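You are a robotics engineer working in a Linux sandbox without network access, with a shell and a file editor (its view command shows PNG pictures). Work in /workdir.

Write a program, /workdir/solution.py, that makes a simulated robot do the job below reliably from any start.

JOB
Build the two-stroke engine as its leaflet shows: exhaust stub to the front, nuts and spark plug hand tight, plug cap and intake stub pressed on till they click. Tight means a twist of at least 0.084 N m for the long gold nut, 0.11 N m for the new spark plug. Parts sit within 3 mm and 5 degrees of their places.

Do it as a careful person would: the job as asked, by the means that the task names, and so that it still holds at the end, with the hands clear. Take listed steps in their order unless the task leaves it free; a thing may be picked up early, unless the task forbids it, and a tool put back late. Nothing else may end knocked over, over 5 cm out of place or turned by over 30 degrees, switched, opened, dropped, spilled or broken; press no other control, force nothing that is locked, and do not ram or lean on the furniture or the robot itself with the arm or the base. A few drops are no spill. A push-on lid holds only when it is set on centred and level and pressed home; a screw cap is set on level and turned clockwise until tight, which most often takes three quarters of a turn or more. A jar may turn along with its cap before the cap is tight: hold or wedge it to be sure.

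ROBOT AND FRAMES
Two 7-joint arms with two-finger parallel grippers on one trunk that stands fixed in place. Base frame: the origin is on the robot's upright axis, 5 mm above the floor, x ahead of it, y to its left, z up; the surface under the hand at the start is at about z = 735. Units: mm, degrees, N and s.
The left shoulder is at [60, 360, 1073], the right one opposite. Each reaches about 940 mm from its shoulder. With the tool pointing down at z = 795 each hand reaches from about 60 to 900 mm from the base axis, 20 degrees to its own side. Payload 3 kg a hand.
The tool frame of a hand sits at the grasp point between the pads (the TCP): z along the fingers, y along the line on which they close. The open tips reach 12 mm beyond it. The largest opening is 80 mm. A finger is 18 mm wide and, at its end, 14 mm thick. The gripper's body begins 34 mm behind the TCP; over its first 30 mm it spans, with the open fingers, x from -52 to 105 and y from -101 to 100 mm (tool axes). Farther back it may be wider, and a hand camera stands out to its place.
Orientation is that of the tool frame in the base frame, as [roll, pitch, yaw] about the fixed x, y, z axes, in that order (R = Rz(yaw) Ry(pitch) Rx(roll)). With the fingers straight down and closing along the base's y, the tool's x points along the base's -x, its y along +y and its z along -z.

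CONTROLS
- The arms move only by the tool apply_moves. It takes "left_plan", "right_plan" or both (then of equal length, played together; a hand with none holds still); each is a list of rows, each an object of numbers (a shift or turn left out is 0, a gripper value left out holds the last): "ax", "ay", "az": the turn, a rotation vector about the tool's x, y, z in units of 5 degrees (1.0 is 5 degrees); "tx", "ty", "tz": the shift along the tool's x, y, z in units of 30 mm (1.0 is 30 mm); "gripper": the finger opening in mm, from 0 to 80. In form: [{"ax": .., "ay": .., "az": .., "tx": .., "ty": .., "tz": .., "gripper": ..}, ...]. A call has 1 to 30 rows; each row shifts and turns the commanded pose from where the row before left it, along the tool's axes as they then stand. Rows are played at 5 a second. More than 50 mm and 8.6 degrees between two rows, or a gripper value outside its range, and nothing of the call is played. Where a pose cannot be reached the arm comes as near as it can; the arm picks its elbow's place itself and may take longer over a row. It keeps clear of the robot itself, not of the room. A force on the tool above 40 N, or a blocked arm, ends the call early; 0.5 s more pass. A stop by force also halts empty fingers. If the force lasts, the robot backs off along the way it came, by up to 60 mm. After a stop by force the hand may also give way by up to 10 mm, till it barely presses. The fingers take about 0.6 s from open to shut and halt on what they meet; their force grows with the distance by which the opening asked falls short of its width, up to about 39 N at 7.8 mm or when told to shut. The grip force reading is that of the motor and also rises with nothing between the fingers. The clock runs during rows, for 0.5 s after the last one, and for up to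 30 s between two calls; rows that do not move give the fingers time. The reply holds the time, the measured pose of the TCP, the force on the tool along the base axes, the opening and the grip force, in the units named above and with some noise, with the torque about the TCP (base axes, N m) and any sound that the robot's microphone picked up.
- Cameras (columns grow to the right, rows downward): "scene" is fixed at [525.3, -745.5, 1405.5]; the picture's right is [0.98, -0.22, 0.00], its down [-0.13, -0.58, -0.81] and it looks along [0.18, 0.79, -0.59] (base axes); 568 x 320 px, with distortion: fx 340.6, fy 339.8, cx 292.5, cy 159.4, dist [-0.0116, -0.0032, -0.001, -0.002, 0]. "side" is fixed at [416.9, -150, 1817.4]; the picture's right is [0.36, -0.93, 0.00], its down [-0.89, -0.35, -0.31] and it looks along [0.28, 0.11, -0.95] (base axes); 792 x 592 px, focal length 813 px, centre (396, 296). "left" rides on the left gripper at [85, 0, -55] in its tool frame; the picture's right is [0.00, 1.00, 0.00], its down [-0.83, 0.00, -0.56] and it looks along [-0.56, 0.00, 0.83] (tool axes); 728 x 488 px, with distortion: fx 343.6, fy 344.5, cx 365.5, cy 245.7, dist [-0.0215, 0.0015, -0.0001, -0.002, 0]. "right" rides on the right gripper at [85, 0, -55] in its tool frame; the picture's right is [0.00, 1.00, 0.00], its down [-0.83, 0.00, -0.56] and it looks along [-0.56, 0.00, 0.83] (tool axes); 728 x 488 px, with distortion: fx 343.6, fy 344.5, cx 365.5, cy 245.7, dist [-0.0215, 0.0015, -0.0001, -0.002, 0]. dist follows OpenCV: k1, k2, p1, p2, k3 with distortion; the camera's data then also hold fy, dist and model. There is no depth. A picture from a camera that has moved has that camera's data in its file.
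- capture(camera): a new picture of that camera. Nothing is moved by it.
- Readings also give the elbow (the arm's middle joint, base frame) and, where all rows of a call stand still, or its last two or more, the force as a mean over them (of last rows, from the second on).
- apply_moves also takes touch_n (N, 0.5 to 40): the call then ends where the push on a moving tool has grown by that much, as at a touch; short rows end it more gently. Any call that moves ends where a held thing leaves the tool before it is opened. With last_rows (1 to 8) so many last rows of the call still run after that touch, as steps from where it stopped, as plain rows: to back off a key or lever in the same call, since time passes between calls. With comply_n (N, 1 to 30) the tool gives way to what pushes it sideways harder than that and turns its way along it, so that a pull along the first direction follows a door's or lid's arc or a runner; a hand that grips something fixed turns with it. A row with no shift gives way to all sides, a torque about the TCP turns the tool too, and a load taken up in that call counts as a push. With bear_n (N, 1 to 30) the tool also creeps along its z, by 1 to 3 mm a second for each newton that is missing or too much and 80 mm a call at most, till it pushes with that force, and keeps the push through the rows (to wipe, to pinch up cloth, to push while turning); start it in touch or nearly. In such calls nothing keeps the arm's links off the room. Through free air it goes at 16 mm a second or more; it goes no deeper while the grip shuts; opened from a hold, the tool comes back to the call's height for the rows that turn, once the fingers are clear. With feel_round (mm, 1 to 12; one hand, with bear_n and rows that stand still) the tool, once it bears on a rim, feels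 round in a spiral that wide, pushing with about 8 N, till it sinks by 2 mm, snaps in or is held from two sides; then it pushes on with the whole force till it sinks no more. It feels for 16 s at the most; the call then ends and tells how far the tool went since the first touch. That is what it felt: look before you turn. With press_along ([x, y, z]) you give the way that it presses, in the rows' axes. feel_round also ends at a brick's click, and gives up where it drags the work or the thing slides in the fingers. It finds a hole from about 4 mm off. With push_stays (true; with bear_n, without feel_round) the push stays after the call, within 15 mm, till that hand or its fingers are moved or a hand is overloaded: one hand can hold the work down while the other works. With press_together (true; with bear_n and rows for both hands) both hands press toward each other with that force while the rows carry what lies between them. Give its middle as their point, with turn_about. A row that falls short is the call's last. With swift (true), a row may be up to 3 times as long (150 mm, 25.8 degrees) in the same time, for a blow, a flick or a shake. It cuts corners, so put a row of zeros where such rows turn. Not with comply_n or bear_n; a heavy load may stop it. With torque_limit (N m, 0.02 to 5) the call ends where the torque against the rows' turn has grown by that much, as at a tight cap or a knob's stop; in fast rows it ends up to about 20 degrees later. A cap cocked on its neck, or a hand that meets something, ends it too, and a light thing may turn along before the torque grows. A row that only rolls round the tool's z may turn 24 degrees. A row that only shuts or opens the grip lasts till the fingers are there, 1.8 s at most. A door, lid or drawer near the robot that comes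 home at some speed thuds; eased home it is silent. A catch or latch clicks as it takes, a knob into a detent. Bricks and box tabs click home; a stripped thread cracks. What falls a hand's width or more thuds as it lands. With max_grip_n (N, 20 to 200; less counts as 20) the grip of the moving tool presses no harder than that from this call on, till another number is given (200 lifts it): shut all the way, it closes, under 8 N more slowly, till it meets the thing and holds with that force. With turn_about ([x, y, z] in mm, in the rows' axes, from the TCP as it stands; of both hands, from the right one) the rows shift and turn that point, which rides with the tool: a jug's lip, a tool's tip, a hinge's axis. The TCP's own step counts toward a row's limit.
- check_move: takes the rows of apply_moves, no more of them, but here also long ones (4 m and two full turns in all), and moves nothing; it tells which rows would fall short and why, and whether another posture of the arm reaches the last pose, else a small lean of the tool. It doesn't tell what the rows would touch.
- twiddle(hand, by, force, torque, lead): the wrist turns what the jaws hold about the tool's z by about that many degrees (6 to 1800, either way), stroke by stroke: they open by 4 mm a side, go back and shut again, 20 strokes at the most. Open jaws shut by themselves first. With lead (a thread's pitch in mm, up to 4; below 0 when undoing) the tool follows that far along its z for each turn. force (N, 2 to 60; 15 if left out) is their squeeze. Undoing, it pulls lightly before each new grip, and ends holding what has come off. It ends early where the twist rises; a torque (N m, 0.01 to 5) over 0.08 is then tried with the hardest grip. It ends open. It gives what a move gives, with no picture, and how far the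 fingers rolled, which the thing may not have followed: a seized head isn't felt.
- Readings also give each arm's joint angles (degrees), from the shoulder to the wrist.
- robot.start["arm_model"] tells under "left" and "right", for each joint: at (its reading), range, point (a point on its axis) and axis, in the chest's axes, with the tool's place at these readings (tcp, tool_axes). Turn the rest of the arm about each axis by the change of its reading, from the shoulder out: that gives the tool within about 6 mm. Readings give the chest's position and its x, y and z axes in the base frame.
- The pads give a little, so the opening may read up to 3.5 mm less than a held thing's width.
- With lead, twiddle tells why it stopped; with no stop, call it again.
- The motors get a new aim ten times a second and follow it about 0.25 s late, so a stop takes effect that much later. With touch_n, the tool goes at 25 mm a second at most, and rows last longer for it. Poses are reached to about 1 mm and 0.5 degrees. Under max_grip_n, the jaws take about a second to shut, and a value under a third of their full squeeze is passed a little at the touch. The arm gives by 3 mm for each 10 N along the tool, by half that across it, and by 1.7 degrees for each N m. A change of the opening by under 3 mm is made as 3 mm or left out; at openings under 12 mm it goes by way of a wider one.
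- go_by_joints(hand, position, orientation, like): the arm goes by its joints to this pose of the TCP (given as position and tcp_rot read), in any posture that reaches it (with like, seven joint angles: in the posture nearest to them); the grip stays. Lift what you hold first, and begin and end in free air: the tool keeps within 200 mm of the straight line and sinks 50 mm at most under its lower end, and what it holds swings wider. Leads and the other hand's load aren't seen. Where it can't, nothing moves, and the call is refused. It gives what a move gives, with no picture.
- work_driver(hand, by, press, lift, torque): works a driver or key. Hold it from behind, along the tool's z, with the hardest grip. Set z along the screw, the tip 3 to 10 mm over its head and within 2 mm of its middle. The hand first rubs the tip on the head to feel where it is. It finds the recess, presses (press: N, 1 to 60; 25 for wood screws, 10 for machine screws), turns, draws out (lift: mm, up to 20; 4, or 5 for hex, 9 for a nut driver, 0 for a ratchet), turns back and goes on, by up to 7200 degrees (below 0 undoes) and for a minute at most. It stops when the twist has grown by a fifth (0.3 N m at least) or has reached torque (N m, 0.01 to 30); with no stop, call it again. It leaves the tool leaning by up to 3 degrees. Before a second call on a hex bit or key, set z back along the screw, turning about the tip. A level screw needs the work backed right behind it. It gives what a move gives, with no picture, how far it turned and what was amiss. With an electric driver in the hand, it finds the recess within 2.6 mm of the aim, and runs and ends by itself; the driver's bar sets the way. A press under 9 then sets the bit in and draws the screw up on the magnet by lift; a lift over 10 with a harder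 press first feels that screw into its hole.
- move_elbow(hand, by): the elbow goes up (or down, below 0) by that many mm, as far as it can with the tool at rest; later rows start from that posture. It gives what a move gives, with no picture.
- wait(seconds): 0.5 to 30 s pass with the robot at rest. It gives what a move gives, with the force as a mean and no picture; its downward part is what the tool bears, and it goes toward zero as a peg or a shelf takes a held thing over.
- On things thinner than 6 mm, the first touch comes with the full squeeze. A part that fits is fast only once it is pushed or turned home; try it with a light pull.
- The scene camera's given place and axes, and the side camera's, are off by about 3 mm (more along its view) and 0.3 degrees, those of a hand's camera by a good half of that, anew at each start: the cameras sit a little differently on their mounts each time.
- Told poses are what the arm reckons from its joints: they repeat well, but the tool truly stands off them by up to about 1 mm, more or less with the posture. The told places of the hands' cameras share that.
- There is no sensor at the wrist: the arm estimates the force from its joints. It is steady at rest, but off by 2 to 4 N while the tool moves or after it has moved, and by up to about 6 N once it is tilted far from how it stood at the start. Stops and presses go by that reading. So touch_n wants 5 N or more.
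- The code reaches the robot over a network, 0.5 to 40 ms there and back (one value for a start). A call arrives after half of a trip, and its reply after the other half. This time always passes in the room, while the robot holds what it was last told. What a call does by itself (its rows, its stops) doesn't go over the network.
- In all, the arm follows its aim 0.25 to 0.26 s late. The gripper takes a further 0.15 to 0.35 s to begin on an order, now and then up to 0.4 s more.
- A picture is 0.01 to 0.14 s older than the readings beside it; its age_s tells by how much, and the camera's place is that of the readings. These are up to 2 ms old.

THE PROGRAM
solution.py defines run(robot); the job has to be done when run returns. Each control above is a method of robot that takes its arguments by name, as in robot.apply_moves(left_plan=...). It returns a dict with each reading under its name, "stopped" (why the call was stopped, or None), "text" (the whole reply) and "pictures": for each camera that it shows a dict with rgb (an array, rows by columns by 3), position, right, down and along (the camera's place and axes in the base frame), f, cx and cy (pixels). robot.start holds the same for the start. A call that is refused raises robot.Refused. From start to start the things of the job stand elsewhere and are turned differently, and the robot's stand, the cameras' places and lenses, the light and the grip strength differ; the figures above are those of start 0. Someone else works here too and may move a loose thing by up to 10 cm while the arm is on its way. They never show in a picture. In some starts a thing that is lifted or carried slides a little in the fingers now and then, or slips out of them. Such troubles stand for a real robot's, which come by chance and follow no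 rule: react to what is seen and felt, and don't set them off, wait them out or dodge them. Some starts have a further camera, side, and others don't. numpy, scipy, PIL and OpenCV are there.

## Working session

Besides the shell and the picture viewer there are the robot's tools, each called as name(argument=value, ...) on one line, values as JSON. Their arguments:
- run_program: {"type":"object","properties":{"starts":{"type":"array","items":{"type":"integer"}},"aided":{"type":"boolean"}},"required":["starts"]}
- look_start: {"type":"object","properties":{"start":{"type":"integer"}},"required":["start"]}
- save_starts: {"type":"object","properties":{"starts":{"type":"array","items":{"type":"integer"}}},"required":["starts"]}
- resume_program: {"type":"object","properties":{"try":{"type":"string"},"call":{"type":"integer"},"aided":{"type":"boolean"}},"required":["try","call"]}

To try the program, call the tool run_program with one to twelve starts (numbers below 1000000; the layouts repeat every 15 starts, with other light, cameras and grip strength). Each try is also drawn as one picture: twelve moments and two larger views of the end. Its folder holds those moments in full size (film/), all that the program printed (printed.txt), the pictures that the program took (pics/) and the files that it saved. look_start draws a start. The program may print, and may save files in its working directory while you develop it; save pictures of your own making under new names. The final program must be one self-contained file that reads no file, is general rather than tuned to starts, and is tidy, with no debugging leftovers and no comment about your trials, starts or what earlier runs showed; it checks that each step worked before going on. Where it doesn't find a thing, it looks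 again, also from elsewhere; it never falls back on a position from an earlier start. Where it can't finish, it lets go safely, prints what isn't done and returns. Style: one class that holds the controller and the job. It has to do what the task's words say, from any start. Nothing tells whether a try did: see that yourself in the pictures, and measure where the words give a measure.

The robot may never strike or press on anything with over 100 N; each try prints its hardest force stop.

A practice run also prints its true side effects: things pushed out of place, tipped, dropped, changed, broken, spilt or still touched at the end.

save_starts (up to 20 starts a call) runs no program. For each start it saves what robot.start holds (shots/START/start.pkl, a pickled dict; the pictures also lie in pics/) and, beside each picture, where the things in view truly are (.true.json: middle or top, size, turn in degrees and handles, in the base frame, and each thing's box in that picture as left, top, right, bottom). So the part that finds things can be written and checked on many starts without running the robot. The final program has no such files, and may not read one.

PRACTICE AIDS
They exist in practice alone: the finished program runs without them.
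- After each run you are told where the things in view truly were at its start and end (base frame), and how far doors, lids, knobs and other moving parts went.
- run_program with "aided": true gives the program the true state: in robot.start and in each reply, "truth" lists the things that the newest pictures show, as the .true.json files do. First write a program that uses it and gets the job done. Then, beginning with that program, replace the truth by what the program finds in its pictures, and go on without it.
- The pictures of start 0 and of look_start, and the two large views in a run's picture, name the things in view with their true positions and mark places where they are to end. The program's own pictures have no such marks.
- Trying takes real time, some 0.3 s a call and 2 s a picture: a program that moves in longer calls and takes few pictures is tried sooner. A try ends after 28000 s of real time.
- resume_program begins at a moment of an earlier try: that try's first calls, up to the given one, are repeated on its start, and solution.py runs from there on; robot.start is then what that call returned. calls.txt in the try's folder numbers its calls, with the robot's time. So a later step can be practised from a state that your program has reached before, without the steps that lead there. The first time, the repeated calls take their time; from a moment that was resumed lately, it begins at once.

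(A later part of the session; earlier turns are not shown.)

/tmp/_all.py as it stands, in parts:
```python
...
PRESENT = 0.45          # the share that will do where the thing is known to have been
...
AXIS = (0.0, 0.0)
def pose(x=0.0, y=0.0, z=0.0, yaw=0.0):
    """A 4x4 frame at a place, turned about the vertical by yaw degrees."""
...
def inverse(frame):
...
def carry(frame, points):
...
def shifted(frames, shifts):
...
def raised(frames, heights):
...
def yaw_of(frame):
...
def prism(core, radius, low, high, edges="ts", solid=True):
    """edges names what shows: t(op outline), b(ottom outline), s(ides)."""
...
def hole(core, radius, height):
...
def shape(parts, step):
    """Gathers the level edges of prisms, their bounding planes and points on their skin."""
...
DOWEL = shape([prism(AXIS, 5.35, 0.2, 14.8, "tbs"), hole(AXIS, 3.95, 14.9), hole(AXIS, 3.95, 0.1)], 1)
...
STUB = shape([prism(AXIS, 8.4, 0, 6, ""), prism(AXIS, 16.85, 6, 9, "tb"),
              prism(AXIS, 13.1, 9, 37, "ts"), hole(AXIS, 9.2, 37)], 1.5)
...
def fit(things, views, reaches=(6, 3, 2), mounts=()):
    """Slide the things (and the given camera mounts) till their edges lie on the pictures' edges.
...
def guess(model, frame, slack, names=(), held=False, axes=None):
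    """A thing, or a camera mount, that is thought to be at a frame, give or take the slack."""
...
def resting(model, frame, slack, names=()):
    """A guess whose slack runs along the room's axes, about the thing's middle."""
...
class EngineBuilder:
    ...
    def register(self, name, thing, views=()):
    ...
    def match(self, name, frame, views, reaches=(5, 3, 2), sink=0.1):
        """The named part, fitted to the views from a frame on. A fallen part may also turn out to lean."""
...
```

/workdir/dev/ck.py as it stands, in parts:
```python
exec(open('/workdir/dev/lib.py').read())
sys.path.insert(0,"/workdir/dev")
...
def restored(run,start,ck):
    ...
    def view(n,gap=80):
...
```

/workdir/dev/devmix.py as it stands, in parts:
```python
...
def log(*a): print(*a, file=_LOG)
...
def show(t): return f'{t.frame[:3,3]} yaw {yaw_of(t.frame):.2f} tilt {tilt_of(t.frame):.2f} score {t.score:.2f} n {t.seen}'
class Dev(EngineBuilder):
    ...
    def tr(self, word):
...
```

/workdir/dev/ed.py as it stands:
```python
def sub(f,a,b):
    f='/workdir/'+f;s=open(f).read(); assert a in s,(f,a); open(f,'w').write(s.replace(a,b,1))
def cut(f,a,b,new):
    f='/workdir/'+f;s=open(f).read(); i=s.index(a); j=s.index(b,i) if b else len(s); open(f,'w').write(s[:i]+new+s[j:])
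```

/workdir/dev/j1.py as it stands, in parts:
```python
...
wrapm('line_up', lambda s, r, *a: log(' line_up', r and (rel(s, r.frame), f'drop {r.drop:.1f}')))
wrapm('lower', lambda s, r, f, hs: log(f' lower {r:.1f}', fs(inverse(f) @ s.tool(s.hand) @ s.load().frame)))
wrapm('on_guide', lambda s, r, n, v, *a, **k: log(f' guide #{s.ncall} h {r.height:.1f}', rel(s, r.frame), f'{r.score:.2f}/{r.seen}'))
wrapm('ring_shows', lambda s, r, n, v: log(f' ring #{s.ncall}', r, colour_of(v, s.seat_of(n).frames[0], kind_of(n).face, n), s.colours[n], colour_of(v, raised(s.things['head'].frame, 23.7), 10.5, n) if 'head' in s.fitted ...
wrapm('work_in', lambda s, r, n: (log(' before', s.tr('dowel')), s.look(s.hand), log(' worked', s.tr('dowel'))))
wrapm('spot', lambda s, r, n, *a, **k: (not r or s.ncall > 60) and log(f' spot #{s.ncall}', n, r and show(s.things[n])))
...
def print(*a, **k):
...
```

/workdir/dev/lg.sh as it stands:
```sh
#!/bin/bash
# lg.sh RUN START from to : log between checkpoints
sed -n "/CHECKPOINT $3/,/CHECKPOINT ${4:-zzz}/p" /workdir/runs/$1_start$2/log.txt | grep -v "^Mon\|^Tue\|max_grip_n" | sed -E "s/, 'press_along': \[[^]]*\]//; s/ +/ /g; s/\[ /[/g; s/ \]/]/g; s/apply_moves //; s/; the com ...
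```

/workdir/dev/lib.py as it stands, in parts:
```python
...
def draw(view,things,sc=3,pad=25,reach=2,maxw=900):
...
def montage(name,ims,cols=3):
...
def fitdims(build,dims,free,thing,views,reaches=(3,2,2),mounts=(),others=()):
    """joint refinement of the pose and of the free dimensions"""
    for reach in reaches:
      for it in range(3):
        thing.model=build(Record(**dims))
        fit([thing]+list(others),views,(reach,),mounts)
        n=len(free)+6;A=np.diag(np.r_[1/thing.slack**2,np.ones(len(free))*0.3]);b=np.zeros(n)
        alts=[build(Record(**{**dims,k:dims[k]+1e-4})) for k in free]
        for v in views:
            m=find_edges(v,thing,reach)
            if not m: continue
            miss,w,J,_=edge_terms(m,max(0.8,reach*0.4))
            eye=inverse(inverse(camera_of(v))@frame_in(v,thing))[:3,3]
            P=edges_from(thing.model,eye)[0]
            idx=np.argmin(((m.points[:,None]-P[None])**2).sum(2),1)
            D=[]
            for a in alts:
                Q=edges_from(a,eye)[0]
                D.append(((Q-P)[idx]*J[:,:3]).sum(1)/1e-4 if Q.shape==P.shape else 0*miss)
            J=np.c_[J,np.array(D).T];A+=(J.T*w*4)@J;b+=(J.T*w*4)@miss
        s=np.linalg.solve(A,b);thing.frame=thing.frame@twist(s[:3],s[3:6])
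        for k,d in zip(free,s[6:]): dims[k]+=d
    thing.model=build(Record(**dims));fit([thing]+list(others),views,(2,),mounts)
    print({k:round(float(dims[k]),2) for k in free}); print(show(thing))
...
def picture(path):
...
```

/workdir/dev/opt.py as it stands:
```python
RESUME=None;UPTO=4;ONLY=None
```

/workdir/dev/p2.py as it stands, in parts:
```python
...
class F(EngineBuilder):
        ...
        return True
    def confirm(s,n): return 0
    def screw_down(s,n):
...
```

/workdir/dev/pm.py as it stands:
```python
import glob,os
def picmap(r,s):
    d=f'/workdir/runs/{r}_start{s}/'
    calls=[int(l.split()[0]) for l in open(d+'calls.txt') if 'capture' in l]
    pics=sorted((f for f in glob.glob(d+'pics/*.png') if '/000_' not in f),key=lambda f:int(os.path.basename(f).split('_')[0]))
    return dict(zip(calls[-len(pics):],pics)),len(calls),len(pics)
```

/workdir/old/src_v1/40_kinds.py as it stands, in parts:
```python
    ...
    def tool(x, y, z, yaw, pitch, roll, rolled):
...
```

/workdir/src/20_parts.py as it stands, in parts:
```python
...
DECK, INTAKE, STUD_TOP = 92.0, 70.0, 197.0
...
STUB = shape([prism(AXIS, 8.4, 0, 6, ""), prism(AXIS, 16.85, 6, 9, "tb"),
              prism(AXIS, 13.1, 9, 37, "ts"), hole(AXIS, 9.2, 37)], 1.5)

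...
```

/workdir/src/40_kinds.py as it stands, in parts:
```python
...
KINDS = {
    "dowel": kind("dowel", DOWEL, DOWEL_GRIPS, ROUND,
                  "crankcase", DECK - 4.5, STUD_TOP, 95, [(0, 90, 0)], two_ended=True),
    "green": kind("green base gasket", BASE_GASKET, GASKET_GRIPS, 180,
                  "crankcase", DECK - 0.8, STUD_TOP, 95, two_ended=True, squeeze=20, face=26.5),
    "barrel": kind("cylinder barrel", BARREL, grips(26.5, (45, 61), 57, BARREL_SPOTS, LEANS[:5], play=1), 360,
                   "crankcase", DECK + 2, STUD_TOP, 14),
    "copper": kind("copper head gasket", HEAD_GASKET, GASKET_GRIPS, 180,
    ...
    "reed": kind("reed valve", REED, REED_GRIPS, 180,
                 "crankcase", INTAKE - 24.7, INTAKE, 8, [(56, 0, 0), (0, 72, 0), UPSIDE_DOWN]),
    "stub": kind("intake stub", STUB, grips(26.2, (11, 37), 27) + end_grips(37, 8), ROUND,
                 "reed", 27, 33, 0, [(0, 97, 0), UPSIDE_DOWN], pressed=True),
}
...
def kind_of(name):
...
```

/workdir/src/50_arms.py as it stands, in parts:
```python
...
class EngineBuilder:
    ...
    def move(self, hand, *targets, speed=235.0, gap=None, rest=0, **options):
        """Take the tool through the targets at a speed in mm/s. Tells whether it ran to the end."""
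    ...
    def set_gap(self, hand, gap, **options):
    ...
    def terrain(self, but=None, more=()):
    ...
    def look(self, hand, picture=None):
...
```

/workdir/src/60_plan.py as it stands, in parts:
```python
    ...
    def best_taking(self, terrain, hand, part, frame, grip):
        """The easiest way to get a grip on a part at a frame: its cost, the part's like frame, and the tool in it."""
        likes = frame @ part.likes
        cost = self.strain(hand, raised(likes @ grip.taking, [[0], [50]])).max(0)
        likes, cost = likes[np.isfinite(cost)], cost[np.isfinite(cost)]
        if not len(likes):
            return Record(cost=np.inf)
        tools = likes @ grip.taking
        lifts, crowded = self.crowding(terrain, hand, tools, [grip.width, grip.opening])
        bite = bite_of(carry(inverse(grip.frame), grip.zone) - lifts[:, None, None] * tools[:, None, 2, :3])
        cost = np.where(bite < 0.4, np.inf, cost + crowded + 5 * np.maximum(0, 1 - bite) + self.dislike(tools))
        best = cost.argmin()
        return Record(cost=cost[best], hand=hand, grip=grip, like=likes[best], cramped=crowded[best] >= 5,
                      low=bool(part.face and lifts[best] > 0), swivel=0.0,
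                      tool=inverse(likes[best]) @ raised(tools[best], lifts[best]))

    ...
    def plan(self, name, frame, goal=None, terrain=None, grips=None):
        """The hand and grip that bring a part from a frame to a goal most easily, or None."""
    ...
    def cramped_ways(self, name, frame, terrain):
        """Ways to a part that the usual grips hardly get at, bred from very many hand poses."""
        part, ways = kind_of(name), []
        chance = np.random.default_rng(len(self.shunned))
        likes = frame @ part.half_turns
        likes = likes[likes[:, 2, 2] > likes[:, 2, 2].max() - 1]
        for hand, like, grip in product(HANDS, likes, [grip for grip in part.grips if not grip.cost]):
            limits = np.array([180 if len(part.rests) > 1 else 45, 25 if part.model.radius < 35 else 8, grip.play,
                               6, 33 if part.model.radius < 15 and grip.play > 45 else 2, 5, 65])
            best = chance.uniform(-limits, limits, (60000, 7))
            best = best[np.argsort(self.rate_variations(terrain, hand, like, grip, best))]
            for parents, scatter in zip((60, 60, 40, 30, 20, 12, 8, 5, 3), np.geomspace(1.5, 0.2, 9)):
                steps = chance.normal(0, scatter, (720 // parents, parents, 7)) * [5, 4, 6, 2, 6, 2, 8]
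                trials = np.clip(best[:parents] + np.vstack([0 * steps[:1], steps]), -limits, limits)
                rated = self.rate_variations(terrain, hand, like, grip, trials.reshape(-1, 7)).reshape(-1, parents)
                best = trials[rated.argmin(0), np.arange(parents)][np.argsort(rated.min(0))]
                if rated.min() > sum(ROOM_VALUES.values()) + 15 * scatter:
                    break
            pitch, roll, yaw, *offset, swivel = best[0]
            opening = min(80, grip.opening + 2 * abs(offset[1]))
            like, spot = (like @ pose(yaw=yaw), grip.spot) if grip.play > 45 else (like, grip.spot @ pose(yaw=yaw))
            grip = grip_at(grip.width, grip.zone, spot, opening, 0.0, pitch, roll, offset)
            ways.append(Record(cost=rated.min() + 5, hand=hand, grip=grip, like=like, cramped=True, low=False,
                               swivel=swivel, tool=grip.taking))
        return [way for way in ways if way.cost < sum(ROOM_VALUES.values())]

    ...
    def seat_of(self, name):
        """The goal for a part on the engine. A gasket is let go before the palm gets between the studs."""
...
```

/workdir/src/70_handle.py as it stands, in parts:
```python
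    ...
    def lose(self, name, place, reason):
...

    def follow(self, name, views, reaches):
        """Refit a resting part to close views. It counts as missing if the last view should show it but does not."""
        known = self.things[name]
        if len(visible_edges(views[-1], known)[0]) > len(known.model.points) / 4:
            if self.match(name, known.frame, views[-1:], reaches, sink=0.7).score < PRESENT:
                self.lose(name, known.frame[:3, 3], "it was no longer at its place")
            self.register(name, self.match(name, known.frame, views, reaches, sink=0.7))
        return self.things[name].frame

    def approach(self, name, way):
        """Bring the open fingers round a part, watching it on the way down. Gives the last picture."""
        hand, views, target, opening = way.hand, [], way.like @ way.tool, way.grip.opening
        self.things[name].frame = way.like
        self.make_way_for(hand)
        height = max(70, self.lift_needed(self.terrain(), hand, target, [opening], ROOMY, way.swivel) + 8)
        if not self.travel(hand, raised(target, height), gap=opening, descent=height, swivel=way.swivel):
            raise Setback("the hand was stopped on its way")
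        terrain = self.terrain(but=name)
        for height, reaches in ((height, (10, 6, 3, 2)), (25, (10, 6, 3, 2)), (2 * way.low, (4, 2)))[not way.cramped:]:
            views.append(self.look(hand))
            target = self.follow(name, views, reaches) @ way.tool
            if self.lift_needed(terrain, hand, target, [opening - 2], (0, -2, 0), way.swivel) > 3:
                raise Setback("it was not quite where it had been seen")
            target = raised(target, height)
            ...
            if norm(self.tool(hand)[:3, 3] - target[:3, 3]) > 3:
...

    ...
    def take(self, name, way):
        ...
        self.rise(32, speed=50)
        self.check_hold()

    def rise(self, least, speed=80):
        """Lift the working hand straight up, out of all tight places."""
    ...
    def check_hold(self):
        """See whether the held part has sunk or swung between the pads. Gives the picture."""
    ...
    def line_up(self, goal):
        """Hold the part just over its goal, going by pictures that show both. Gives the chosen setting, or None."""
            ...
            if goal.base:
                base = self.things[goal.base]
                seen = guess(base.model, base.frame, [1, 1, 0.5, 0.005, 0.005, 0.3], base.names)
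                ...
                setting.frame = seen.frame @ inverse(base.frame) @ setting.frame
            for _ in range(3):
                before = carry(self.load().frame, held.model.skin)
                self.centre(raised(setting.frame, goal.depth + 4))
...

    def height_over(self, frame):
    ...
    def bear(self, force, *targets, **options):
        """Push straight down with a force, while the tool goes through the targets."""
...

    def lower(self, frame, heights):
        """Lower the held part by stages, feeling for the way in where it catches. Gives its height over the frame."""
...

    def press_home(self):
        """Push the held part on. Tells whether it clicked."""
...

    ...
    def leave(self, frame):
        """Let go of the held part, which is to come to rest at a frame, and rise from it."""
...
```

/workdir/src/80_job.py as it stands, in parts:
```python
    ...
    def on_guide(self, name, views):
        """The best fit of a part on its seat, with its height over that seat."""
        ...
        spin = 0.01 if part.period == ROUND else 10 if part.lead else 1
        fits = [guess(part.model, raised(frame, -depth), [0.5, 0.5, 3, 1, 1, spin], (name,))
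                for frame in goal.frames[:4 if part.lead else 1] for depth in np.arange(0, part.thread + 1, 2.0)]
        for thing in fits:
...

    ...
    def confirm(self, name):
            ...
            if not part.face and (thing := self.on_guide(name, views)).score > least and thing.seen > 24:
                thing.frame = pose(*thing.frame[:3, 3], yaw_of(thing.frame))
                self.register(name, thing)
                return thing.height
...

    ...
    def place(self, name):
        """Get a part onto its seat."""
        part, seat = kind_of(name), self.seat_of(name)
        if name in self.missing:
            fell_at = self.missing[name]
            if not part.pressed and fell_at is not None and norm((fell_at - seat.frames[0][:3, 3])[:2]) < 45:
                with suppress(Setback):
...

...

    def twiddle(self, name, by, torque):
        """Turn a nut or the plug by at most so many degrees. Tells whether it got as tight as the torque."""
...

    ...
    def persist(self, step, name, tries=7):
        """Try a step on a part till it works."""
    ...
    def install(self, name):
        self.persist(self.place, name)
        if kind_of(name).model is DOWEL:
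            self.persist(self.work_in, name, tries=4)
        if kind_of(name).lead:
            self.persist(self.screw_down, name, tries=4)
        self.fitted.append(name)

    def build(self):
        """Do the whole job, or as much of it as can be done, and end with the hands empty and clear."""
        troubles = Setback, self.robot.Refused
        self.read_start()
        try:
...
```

View /workdir/view/a.png

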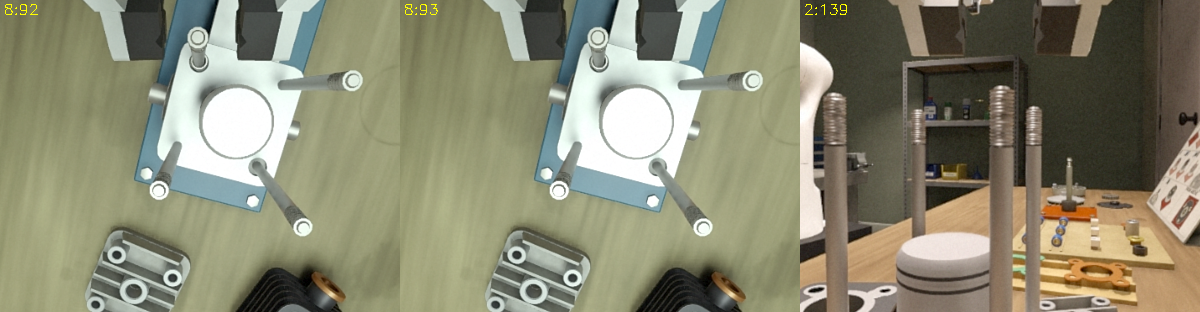

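```bash
cd /workdir && cat > /tmp/e.py <<'EOF'
import sys; sys.path.insert(0,'/workdir/dev')
from ed import *
cut('src/70_handle.py','    def follow(','    def approach(','''    def drift(self, name, view):
        """The small move from where a fixed thing is known to be to where it is by a hand's picture."""
        known = self.things[name]
        seen = guess(known.model, known.frame, [1, 1, 0.5, 0.005, 0.005, 0.3], known.names)
        fit([seen], [view], (4, 2))
        return seen.frame @ inverse(known.frame)

    def follow(self, name, views, reaches):
        """Refit a resting part to close views. It counts as missing if the last view should show it but does not."""
        known = self.things[name]
        if name in self.fitted:
            return self.drift("crankcase", views[-1]) @ known.frame
        last = self.match(name, known.frame, views[-1:], reaches, sink=0.7)
        if last.seen > len(known.model.points) / 4:
            if last.score < PRESENT:
                self.lose(name, known.frame[:3, 3], "it was no longer at its place")
            self.register(name, self.match(name, known.frame, views, reaches, sink=0.7))
        return self.things[name].frame

''')
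cut('src/70_handle.py','                base = self.things[goal.base]','            for _ in range(3):\n                before','''                setting.frame = self.drift(goal.base, view) @ setting.frame
''')
sub('src/60_plan.py','swivel=0.0,\n','swivel=0.0, detour=0,\n')
sub('src/60_plan.py','swivel=swivel, tool','swivel=swivel, detour=0, tool')
cut('src/80_job.py','''        if name in self.missing:
            self.place(name)
        frame, terrain''','    def twiddle(','''        seat = self.things[name].frame = self.seat_of(name).frames[0]
        way = self.plan(name, seat) or min(self.cramped_ways(name, seat, self.terrain(name)), key=cost_of, default=None)
        if not way:
            return
        self.approach(name, way)
        self.hand = way.hand
        self.set_gap(way.hand, 0, max_grip_n=200)
        spiral = [carry(pose(yaw=45 * i), (1.6 * np.sin(i * np.pi / 24), 0, 0)) for i in range(25)]
        self.bear(12, *shifted(self.aim[way.hand], spiral))
        self.set_gap(way.hand, way.grip.opening)
        self.rise(35)

''')
cut('src/80_job.py','''        if kind_of(name).model is DOWEL:''','    def build(','''        if kind_of(name).lead:
            self.persist(self.screw_down, name, tries=4)
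        self.fitted.append(name)
        if kind_of(name).model is DOWEL:
            with suppress(Setback):     # the barrel pushes in a dowel that the hands cannot
                self.persist(self.work_in, name, tries=3)

''')
sub('src/40_kinds.py','"reed", 27, 33,','"reed", 28.5, 33,')
sub('src/80_job.py','''                thing.frame = pose(*thing.frame[:3, 3], yaw_of(thing.frame))
''','''                height = thing.height if part.lead else max(0.0, thing.height)
                thing.frame = pose(*thing.frame[:2, 3], seat[2, 3] + height, yaw_of(thing.frame))
''')
EOF
python3 /tmp/e.py; dev/mk.sh dev/devmix.py dev/opt.py dev/j1.py
```

```text
1784 solution.py
```

run_program(starts=[8,2], aided=true)

```text
start 8: the program ran to its end; ended at 357 s after 241 calls; force stops 0; side effects: none; picture: runs/027_start8/film.png
truly, at the start (base frame, mm): green base gasket middle [520.0, 569.0, 764.0], turned -69.0 degrees; copper head gasket middle [623.0, 609.0, 764.0], turned -69.0 degrees; finned cylinder barrel middle [482.0, 413.0, 779.0], turned -5.0 degrees; small finned head middle [635.0, 455.0, 761.0], turned -86.0 degrees; hollow dowel middle [829.0, 212.0, 755.0], turned -89.0 degrees; hollow dowel middle [504.0, 241.0, 755.0], turned 112.0 degrees; thick black washer middle [680.0, 78.0, 772.0], turned -73.0 degrees; thick black washer middle [694.0, 30.0, 772.0], turned -73.0 degrees; thick black washer middle [709.0, -18.0, 772.0], turned -73.0 degrees; thick black washer middle [724.0, -65.0, 772.0], turned -73.0 degrees; reed valve middle [538.0, -4.0, 764.0], turned -79.0 degrees; long gold nut middle [630.0, 63.0, 771.0], turned -73.0 degrees; long gold nut middle [645.0, 15.0, 771.0], turned -73.0 degrees; long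 gold nut middle [659.0, -33.0, 771.0], turned -73.0 degrees; long gold nut middle [674.0, -81.0, 771.0], turned -73.0 degrees; new spark plug middle [766.0, 0.0, 787.0], turned -73.0 degrees
truly, at the end (base frame, mm): green base gasket middle [643.0, 268.0, 840.0], turned -77.0 degrees; copper head gasket middle [623.0, 609.0, 764.0], turned -69.0 degrees; finned cylinder barrel middle [634.0, 266.0, 872.0], turned -77.0 degrees; small finned head middle [635.0, 455.0, 761.0], turned -86.0 degrees; hollow dowel middle [609.0, 288.0, 842.0], turned -103.0 degrees; hollow dowel middle [677.0, 247.0, 842.0], turned 110.0 degrees; thick black washer middle [680.0, 78.0, 772.0], turned -73.0 degrees; thick black washer middle [694.0, 30.0, 772.0], turned -73.0 degrees; thick black washer middle [709.0, -18.0, 772.0], turned -73.0 degrees; thick black washer middle [724.0, -65.0, 772.0], turned -73.0 degrees; reed valve middle [538.0, -4.0, 764.0], turned -79.0 degrees; long gold nut middle [630.0, 63.0, 771.0], turned -73.0 degrees; long gold nut middle [645.0, 15.0, 771.0], turned -73.0 degrees; long gold nut middle [659.0, -33.0, 771.0], turned -73.0 degrees; long gold nut middle [674.0, -81.0, 771.0], turned -73.0 degrees; new spark plug middle [766.0, 0.0, 787.0], turned -73.0 degrees
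The cylinder barrel: it is not on its seat.
fitted 4

start 2: the program ran to its end; ended at 429 s after 252 calls; force stops 0; side effects: none; picture: runs/027_start2/film.png
truly, at the start (base frame, mm): green base gasket middle [550.0, 398.0, 758.0], turned -78.0 degrees; copper head gasket middle [658.0, 421.0, 758.0], turned -78.0 degrees; finned cylinder barrel middle [543.0, 139.0, 773.0], turned 119.0 degrees; small finned head middle [680.0, 280.0, 755.0], turned -52.0 degrees; hollow dowel middle [752.0, -340.0, 749.0], turned -17.0 degrees; hollow dowel middle [776.0, 82.0, 749.0], turned -141.0 degrees; thick black washer middle [708.0, -104.0, 766.0], turned -74.0 degrees; thick black washer middle [722.0, -152.0, 766.0], turned -74.0 degrees; thick black washer middle [736.0, -200.0, 766.0], turned -74.0 degrees; thick black washer middle [749.0, -248.0, 766.0], turned -74.0 degrees; reed valve middle [509.0, -18.0, 758.0], turned -26.0 degrees; long gold nut middle [658.0, -118.0, 765.0], turned -74.0 degrees; long gold nut middle [672.0, -166.0, 765.0], turned -74.0 degrees; long gold nut middle [686.0, -214.0, 765.0], turned -74.0 degrees; long gold nut middle [699.0, -262.0, 765.0], turned -74.0 degrees; new spark plug middle [793.0, -183.0, 781.0], turned -74.0 degrees
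truly, at the end (base frame, mm): green base gasket middle [676.0, 84.0, 834.0], turned -76.0 degrees; copper head gasket middle [658.0, 420.0, 758.0], turned -77.0 degrees; finned cylinder barrel middle [667.0, 82.0, 866.0], turned -76.0 degrees; small finned head middle [680.0, 280.0, 755.0], turned -52.0 degrees; hollow dowel middle [643.0, 105.0, 836.0], turned 5.0 degrees; hollow dowel middle [710.0, 63.0, 837.0], turned -4.0 degrees; thick black washer middle [708.0, -104.0, 766.0], turned -74.0 degrees; thick black washer middle [722.0, -152.0, 766.0], turned -74.0 degrees; thick black washer middle [736.0, -200.0, 766.0], turned -74.0 degrees; thick black washer middle [749.0, -248.0, 766.0], turned -74.0 degrees; reed valve middle [509.0, -18.0, 758.0], turned -26.0 degrees; long gold nut middle [658.0, -118.0, 765.0], turned -74.0 degrees; long gold nut middle [672.0, -166.0, 765.0], turned -74.0 degrees; long gold nut middle [686.0, -214.0, 765.0], turned -74.0 degrees; long gold nut middle [699.0, -262.0, 765.0], turned -74.0 degrees; new spark plug middle [793.0, -183.0, 781.0], turned -74.0 degrees
fitted 4
```

```bash
cd /workdir && for s in 8 2; do W=200 dev/lg.sh 027 $s "dowel 1" | grep "guide\|worked\|before\|bear_n: 12\|TOUCH\|ring\|stopp\|PRINT"; done
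```

```text
 guide #82 h 1.2 [27.5 28.31 88.67] r[0.16 0.76 -0.] 0.67/73
 #95 left {bear_n: 12} p[679.5, 242.1, 853.4] F[-3.0, -0.6, 11.8] gap 9.6/39.2 
 before [([829.0, 212.0, 755.0], -89.0, 0), ([677.0, 247.0, 843.0], 110.0, 0)]
 worked [([829.0, 212.0, 755.0], -89.0, 0), ([677.0, 247.0, 843.0], 110.0, 0)]
 #121 left {touch_n: 6} p[606.8, 289.3, 959.4] F[-1.2, -0.4, 1.7] gap 10.0/39.3 row 6: TOUCH
 guide #126 h 1.4 [-27.38 -28.2 88.9] r[-0.28 0.63 -0.] 0.81/71
 #137 left {bear_n: 12} p[607.4, 292.3, 854.0] F[-3.6, 0.9, 12.2] gap 9.6/38.6 
 before [([609.0, 288.0, 842.0], -104.0, 1), ([677.0, 247.0, 843.0], 110.0, 0)]
 worked [([609.0, 288.0, 842.0], -104.0, 1), ([677.0, 247.0, 843.0], 110.0, 0)]
 ring #172 True [3.75 4.48 4.01] [2.91 3.63 3.08] 
 guide #200 h 1.1 [0.18 -1.92 95.14] r[-2.06 -0.4 -0.73] 0.25/402
 guide #208 h 3.4 [-0. -0.35 97.38] r[-1.29 -0.31 0.1] 0.41/1002
PRINT The cylinder barrel: it is not on its seat.
 guide #209 h 7.6 [-0.13 -0.43 101.63] r[-1.07 1.37 -0.05] 0.85/549
 #233 left {touch_n: 6} p[636.3, 298.8, 910.8] F[-0.9, 0.3, -5.8] gap 26.0/39.0 row 24: TOUCH
 guide #238 h 0.2 [-0.25 0.65 94.18] r[-0.06 -0.14 -0.27] 0.79/501
PRINT fitted 4
 #72 left {touch_n: 7} p[780.4, 86.3, 759.5] F[-0.8, 0.4, -0.3] gap 24.1/0.1 row 2: TOUCH
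 #116 left {touch_n: 6} p[710.4, 62.4, 908.8] F[0.4, 0.0, -0.4] gap 9.2/43.1 row 11: TOUCH
 guide #121 h 1.8 [28.14 28.12 89.32] r[-0.45 0.15 -0.] 0.58/67
 #137 right {bear_n: 12} p[712.0, 59.2, 848.4] F[-5.3, -0.4, 11.5] gap 9.2/42.6 
 before [([752.0, -340.0, 749.0], -17.0, 0), ([710.0, 63.0, 837.0], -4.0, 1)]
 worked [([752.0, -340.0, 749.0], -17.0, 0), ([710.0, 63.0, 837.0], -4.0, 1)]
 #168 right {touch_n: 6} p[635.5, 100.6, 956.8] F[-1.7, 0.2, 1.6] gap 9.2/43.0 row 6: TOUCH
 #170 right {touch_n: 6} p[636.7, 101.5, 950.1] F[-0.6, 0.9, 1.4] gap 9.2/43.5 row 2: TOUCH
 guide #175 h 1.4 [-27.84 -28.04 88.88] r[-0.14 -0.33 0.] 0.79/71
 #186 right {bear_n: 12} p[637.0, 104.5, 846.9] F[-7.1, -3.9, 10.7] gap 9.6/43.5 
 before [([643.0, 105.0, 836.0], 5.0, 1), ([710.0, 63.0, 837.0], -4.0, 1)]
 worked [([643.0, 105.0, 836.0], 5.0, 1), ([710.0, 63.0, 837.0], -4.0, 1)]
 ring #220 True [4.37 4.94 4.41] [3.45 4.12 3.44] 
 guide #248 h -0.1 [-0.32 0.54 93.92] r[0.04 -0.32 0.09] 0.88/504
PRINT fitted 4
```

```bash
cd /workdir && W=200 dev/lg.sh 027 8 barrel | grep -v " hold"; W=200 dev/lg.sh 027 2 barrel | grep -v " hold";  W=250 dev/lg.sh 027 2 "dowel 2" green | grep "#16[89]\|#17[012]\|lower\|line_up\|hold"
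```

```text
CHECKPOINT barrel call 172 clock 275.3
PLAN barrel left c0 det0 tilt 12 grip 12 w26.5 yaw 175 turn 39 span 381 open 38 0s
 at [482.67 422.51 747.54] yaw -5.39 tilt 0.04 score 0.78 n 1262 
 line_up ([-0.08 0.64 94.86] r[0. 0. -0.19], drop 13.2)
 lower 12.6 [-0.95 -0.18 12.56] r[0.06 -0.1 -0.07]
 guide #200 h 1.1 [0.18 -1.92 95.14] r[-2.06 -0.4 -0.73] 0.25/402
 guide #208 h 3.4 [-0. -0.35 97.38] r[-1.29 -0.31 0.1] 0.41/1002
 LOSE #208 barrel [642.57 267.38 841.31] [([634.0, 265.0, 880.0], -77.0, 2)]
PRINT The cylinder barrel: it is not on its seat.
 guide #209 h 7.6 [-0.13 -0.43 101.63] r[-1.07 1.37 -0.05] 0.85/549
PLAN barrel left c0 det0 tilt 0 grip 0 w26.5 yaw -167 turn 64 span 492 open 38 0s
 at [642.92 266.82 848.81] yaw -76.94 tilt 0.13 score 0.64 n 1504 
 line_up ([-0.09 0.52 94.25] r[0. 0. -0.03], drop 0.7)
 #233 left {touch_n: 6} p[636.3, 298.8, 910.8] F[-0.9, 0.3, -5.8] gap 26.0/39.0 row 24: TOUCH
 #234 left {bear_n: 9, feel_round: 3} p[636.2, 299.3, 902.4] F[-0.7, 0.9, -5.0] gap 26.0/38.9 the left tool went since the first touch: [-0.1, 0.2, -8.5] | row 5: it sank and bears again, or is held f
 lower -0.3 [-0.24 -0.01 -0.32] r[-0.31 -0.26 -0.09]
 guide #238 h 0.2 [-0.25 0.65 94.18] r[-0.06 -0.14 -0.27] 0.79/501
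PRINT fitted 4
CHECKPOINT barrel call 220 clock 379.3
PLAN barrel left c1 det0 tilt 12 grip 12 w26.5 yaw 29 turn -51 span 455 open 38 0s
 #223 joints left [24. 17. 4. 131. -25. 28. -102.] [-1. 0. 1. 0. -1. 0. 0.]
 at [534.63 134.52 742.29] yaw 119.09 tilt 0.15 score 0.83 n 1564 
 line_up ([0.23 0.48 93.9] r[0. 0. 0.01], drop 12.8)
 lower 12.7 [0.26 0.17 12.66] r[0. -0.09 0.24]
 guide #248 h -0.1 [-0.32 0.54 93.92] r[0.04 -0.32 0.09] 0.88/504
 #251 joints left [-25. -33. 0. 134. 0. 79. -10.] [1. -0. -1. 0. -0. -0. 0.]
PRINT fitted 4
 hold #155 [-1.38 0.34 -16.6] r[0.01 12.04 0.01] 0.74/48 firm 9.2
 hold #159 [1.04 0.2 -22.19] r[-0.14 19.38 0.05] 0.95/55 LOOSE 9.2
 hold #162 [0.94 0.32 -22.2] r[-0.13 19.43 0.08] 0.82/55 firm 9.2
 hold #167 [0.96 0.3 -22.2] r[-0.13 19.4 0.06] 0.78/55 firm 9.2
 line_up ([-28.14 -27.64 87.32] r[0. 0. 104.9], drop 56.7)
 #168 right {touch_n: 6} p[635.5, 100.6, 956.8] F[-1.7, 0.2, 1.6] gap 9.2/43.0 row 6: TOUCH
 #169 right {bear_n: 9, feel_round: 3} p[636.6, 101.5, 950.2] F[-0.9, 0.9, 2.4] gap 9.2/43.5 the right tool went since the first touch: [1.3, 0.6, -6.7] | row 5: it sank and bears again, or is held from two sides
 #170 right {touch_n: 6} p[636.7, 101.5, 950.1] F[-0.6, 0.9, 1.4] gap 9.2/43.5 row 2: TOUCH
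 #171 right {bear_n: 9, feel_round: 3} p[638.9, 102.7, 903.7] F[-1.2, 1.5, 1.0] gap 9.2/43.2 the right tool went since the first touch: [2.1, 1.4, -46.4] | row 5: it sank and bears again, or is held from two sides
 lower 53.9 [4.3 -0.96 53.94] r[-2.41 0.5 -0.88]
```

```bash
cd /workdir/dev && cat > /tmp/t.py <<'EOF'
exec(open('/workdir/dev/ck.py').read())
P=picmap('023',5)[0];print([k for k in P if k>623])
s=restored('023',5,623);n='stub';ks=[k for k in P if k>623]
V=[s.view(k,38.2) for k in ks[:3]]
t=s.match(n,s.things[n].frame,V,(8,4,2),sink=3);print(show(t),t.frame[2,3]-s.bench)
W=[s.view(k,80) for k in ks[-2:]];u=s.on_guide(n,W);print(show(u),u.frame[2,3]-s.bench)
r=s.on_guide('reed',W);print(show(r),r.frame[2,3]-s.bench)
montage('a',[draw(v,[t],2.2,14) for v in V[:2]]+[draw(v,[u,r],2.4,14) for v in W],4)
EOF
export OMP_NUM_THREADS=1; python3 /tmp/t.py
```

```text
[626, 628, 630, 634, 639, 642, 649, 653, 656]
[ 765.5  -104.31  756.44] yaw -86.74 tilt 0.02 score 0.70 n 634 9.385402773018427
[664.02 107.34 818.12] yaw -86.41 tilt 1.57 score 0.62 n 435 71.05964272559504
[663.88 106.84 793.18] yaw -86.16 tilt 0.50 score 0.67 n 378 46.125990041203636
```

View /workdir/view/a.png

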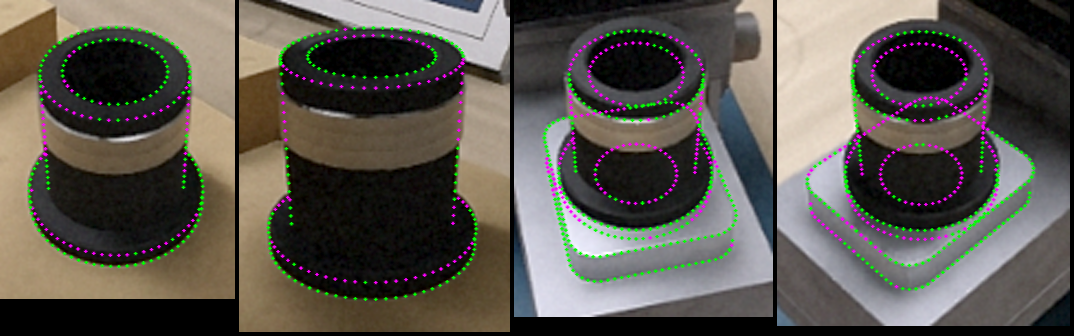

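```bash
cd /workdir/dev && cat > /tmp/t.py <<'EOF'
exec(open('/workdir/dev/ck.py').read())
P=picmap('023',5)[0]
s=restored('023',5,623);n='stub';ks=[k for k in P if k>623]
V=[s.view(k,38.2) for k in ks[:3]]+[s.view(k) for k in P if 25<k<57]
t=s.things[n];t=resting(STUB,t.frame,[3,3,3,.02,.02,.01],(n,))
def build(d): return shape([prism(AXIS, 8.4, 0, 6, ""), prism(AXIS, d.rf, 6, 9, "tb"),prism(AXIS, d.r, 9, d.h, "t"),prism(AXIS,d.rb,d.b0,d.b1,"tbs"), hole(AXIS, d.ri, d.h)], 1.5)
D=dict(rf=16.85,r=13.1,h=37,rb=13.6,b0=23,b1=32,ri=9.2)
fitdims(build,D,list(D),t,V,(5,3,2));print(t.frame[2,3]-s.bench)
KINDS['stub'].model=t.model
for W in ([s.view(k,80) for k in ks[-2:]],[s.view(649,34)]):
    u=s.on_guide(n,W);print(show(u),u.frame[2,3]-s.bench)
EOF
export OMP_NUM_THREADS=1; python3 /tmp/t.py
```

```text
Traceback (most recent call last):
  File "/tmp/t.py", line 8, in <module>
    fitdims(build,D,list(D),t,V,(5,3,2));print(t.frame[2,3]-s.bench)
    ~~~~~~~^^^^^^^^^^^^^^^^^^^^^^^^^^^^^
  File "<string>", line 40, in fitdims
  File "/tmp/t.py", line 6, in build
    def build(d): return shape([prism(AXIS, 8.4, 0, 6, ""), prism(AXIS, d.rf, 6, 9, "tb"),prism(AXIS, d.r, 9, d.h, "t"),prism(AXIS,d.rb,d.b0,d.b1,"tbs"), hole(AXIS, d.ri, d.h)], 1.5)
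                         ~~~~~^^^^^^^^^^^^^^^^^^^^^^^^^^^^^^^^^^^^^^^^^^^^^^^^^^^^^^^^^^^^^^^^^^^^^^^^^^^^^^^^^^^^^^^^^^^^^^^^^^^^^^^^^^^^^^^^^^^^^^^^^^^^^^^^^^^^^^^^^^^^^^^^^^^^^^^^
  File "/tmp/_all.py", line 201, in shape
    skins = [skin([part], 10) for part in parts if part.solid]
             ~~~~^^^^^^^^^^^^
  File "/tmp/_all.py", line 178, in skin
    rim = np.vstack([outline(part, spacing)[0]] + [part.core] * (part.radius == 0))
                                                  ~~~~~~~~~~~~^~~~~~~~~~~~~~~~~~~~
TypeError: can't multiply sequence by non-int of type 'numpy.bool'
```

```bash
cd /workdir/dev && sed -i 's/dims\[k\]+=d/dims[k]+=float(d)/' lib.py; export OMP_NUM_THREADS=1; python3 /tmp/t.py 2>&1 | tail -6 | cut -c1-200
```

```text
{'rf': 16.9, 'r': 12.91, 'h': 37.1, 'rb': 13.57, 'b0': 25.27, 'b1': 33.45, 'ri': 9.39}
[ 765.89 -103.92  756.25] yaw -86.74 tilt 0.01 score 0.84 n 2078
9.190483448912005
[664.11 107.5  818.27] yaw -86.41 tilt 2.14 score 0.58 n 507 71.20959172035316
[664.15 105.84 819.58] yaw -86.41 tilt 3.20 score 0.44 n 258 72.51820616940176
```

```bash
cd /workdir/dev && cat >> /tmp/t.py <<'EOF'
    for dz in (0,2,4,6):
        u=guess(t.model,raised(s.seat_of(n).frames[0],dz),[.5,.5,3,1,1,.01],(n,));fit([u],W,(4,3,2));print('   ',dz,show(u),round(u.frame[2,3]-s.bench,1))
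EOF
export OMP_NUM_THREADS=1; python3 /tmp/t.py 2>&1 | tail -10 | cut -c1-200
```

```text
[664.11 107.5  818.27] yaw -86.41 tilt 2.14 score 0.58 n 507 71.20959172035316
    0 [664.11 107.5  818.27] yaw -86.41 tilt 2.14 score 0.58 n 507 71.2
    2 [664.04 107.13 821.15] yaw -86.41 tilt 0.35 score 0.90 n 507 74.1
    4 [664.04 107.13 821.16] yaw -86.41 tilt 0.35 score 0.90 n 507 74.1
    6 [664.15 106.79 824.03] yaw -86.42 tilt 0.92 score 0.58 n 507 77.0
[664.15 105.84 819.58] yaw -86.41 tilt 3.20 score 0.44 n 258 72.51820616940176
    0 [664.15 105.84 819.58] yaw -86.41 tilt 3.20 score 0.44 n 258 72.5
    2 [664.11 106.26 821.29] yaw -86.41 tilt 0.58 score 0.77 n 259 74.2
    4 [664.14 106.17 821.53] yaw -86.41 tilt 1.02 score 0.74 n 259 74.5
    6 [664.08 106.84 824.07] yaw -86.41 tilt 0.38 score 0.33 n 259 77.0
```

```bash
cd /workdir && cat > /tmp/e.py <<'EOF'
import sys; sys.path.insert(0,'/workdir/dev')
from ed import *
sub('src/20_parts.py','prism(AXIS, 13.1, 9, 37, "ts"), hole(AXIS, 9.2, 37)], 1.5)','prism(AXIS, 12.9, 9, 37, "t"), prism(AXIS, 13.55, 25.2, 33.4, "tbs"), hole(AXIS, 9.35, 37)], 1.5)')
sub('src/40_kinds.py','"reed", 28.5, 33,','"reed", 28.2, 34,')
sub('src/40_kinds.py','INTAKE - 24.7, INTAKE','INTAKE - 24, INTAKE')
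sub('src/40_kinds.py','DECK + 2, STUD_TOP, 14)','DECK + 2, STUD_TOP, 9)')
sub('src/80_job.py','else max(0.0, thing.height)','or thing.height > 2.5 else 0.0')
sub('src/80_job.py','''raised(frame, -depth), [0.5, 0.5, 3, 1, 1, spin], (name,))
                for frame in goal.frames[:4 if part.lead else 1] for depth in np.arange(0, part.thread + 1, 2.0)]''','''raised(frame, height), [0.5, 0.5, 3, 1, 1, spin], (name,))
                for frame in goal.frames[:4 if part.lead else 1]
                for height in np.arange(-part.thread, np.clip(part.drop, 2.5, 9), 2.0)]''')
cut('src/70_handle.py','    def lower(','    def press_home(','''    def lower(self, frame, heights, enough):
        """Lower the held part by stages, feeling for the way in where it catches. Tells whether it got low enough."""
        for speed, height in zip((10, 20), heights):
            while (start := self.height_over(frame)) > height + 1:
                if self.move(self.hand, raised(self.aim[self.hand], height - start), speed=speed, touch_n=6):
                    break
                if (caught := self.height_over(frame)) > enough:
                    self.bear(9, feel_round=3)
                if self.height_over(frame) > caught - 1.5:
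                    return self.height_over(frame) < enough
        return self.height_over(frame) < enough

''')
cut('src/70_handle.py','''        for _ in range(3):
            if not (setting := self.line_up''','            self.check_hold()\n        return False','''        part = kind_of(self.held)
        enough = max(2.0, min(goal.depth - 2.2, goal.drop + 6 if part.slides_down else 4.5))
        for _ in range(3):
            if not (setting := self.line_up(goal)):
                break
            last = setting.drop if part.slides_down and setting.drop > 2 else -3.0
            if self.lower(setting.frame, (max(goal.depth - 7, last), last), max(enough, setting.drop - 1)):
                if not (goal.base and part.pressed) or self.press_home():
                    self.leave(setting.frame)
                    return True
            self.aim[self.hand] = self.tool(self.hand)
            self.rise(goal.depth + 16 - self.height_over(setting.frame), speed=40)
''')
sub('dev/j1.py',"lambda s, r, f, hs: log(f' lower {r:.1f}'","lambda s, r, f, hs, e: log(f' lower {r} {e:.1f}'")
sub('dev/j1.py',"(log(' before', s.tr('dowel')), s.look(s.hand), log(' worked', s.tr('dowel')))","log(' worked', [(round(c[2] - s.bench - 7.5, 1), t) for c, _, t in s.tr('dowel')])")
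EOF
python3 /tmp/e.py; grep -n "last = setting" -B6 -A10 src/70_handle.py | head -30
```

```text
168-        """Set the held part down at a goal and leave it. Tells whether that worked; if not, it is still held."""
169-        part = kind_of(self.held)
170-        enough = max(2.0, min(goal.depth - 2.2, goal.drop + 6 if part.slides_down else 4.5))
171-        for _ in range(3):
172-            if not (setting := self.line_up(goal)):
173-                break
174:            last = setting.drop if part.slides_down and setting.drop > 2 else -3.0
175-            if self.lower(setting.frame, (max(goal.depth - 7, last), last), max(enough, setting.drop - 1)):
176-                if not (goal.base and part.pressed) or self.press_home():
177-                    self.leave(setting.frame)
178-                    return True
179-            self.aim[self.hand] = self.tool(self.hand)
180-            self.rise(goal.depth + 16 - self.height_over(setting.frame), speed=40)
181-            self.check_hold()
182-        return False
183-
184-    def leave(self, frame):
```

```bash
cd /workdir && cat > /tmp/e.py <<'EOF'
import sys; sys.path.insert(0,'/workdir/dev')
from ed import *
sub('src/70_handle.py','max(enough, setting.drop - 1)','max(enough, last + 1.5)')
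sub('src/70_handle.py','if part.slides_down else 4.5','if part.slides_down else 6')
EOF
python3 /tmp/e.py; export OMP_NUM_THREADS=1; echo 'RESUME=None;UPTO=None;ONLY=None' > dev/opt.py; dev/mk.sh dev/devmix.py dev/opt.py dev/j1.py; cd dev; grep -q work_in p2.py || sed -i 's/^    def confirm(s,n): return 0/    def confirm(s,n): return 0\n    def work_in(s,n): pass/' p2.py; (timeout 280 python3 p2.py 0 3 6 7 > /tmp/a.txt 2>&1 &  timeout 280 python3 p2.py 9 12 13 > /tmp/b.txt 2>&1; wait); cat /tmp/a.txt /tmp/b.txt | cut -c1-150
```

```text
1785 solution.py
0:
    reed L c16 tilt31 m[13, 13] turn103 swivel-16 q5=17 bend63 span717 w50 open66 roll-13 bite1.0 15s reed->bench tilt 0
    dowel 2 R c14 tilt11 m[13, 13] turn-65 swivel18 q5=11 bend71 span714 w10.5 open23 roll5 bite0.8 23s dowel 2->bench tilt 0
    reed L c7 tilt0 m[13, 13] turn25 swivel0 q5=0 bend25 span488 w42 open54 roll0 bite0.9 27s reed->bench tilt 0 | 28s
3:
    reed R c12 tilt24 m[13, 13] turn-46 swivel15 q5=23 bend21 span658 w50 open64 roll-0 bite1.0 20s reed->bench tilt 0
    dowel 1 R c18 tilt30 m[10, 10] turn89 swivel14 q5=15 bend75 span716 w10.5 open25 roll-10 bite0.6 26s dowel 1->bench tilt 0
    copper L c12 tilt35 m[13, 13] turn-138 swivel0 q5=2 bend15 span698 w64 open76 roll0 bite1.0 28s | 31s
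6: | 5s
7:
    reed L c11 tilt24 m[13, 13] turn63 swivel0 q5=9 bend81 span698 w36 open48 roll-0 bite1.0 5s reed->bench tilt 0 | 6s
9:
    reed R c8 tilt0 m[10, 13] turn-57 swivel0 q5=0 bend28 span500 w50 open62 roll-0 bite0.9 5s reed->bench tilt 0 | 6s
12:
    reed L c11 tilt24 m[13, 13] turn67 swivel0 q5=10 bend81 span697 w36 open48 roll0 bite1.0 1s reed->bench tilt 0 | 6s
13: | 6s
```

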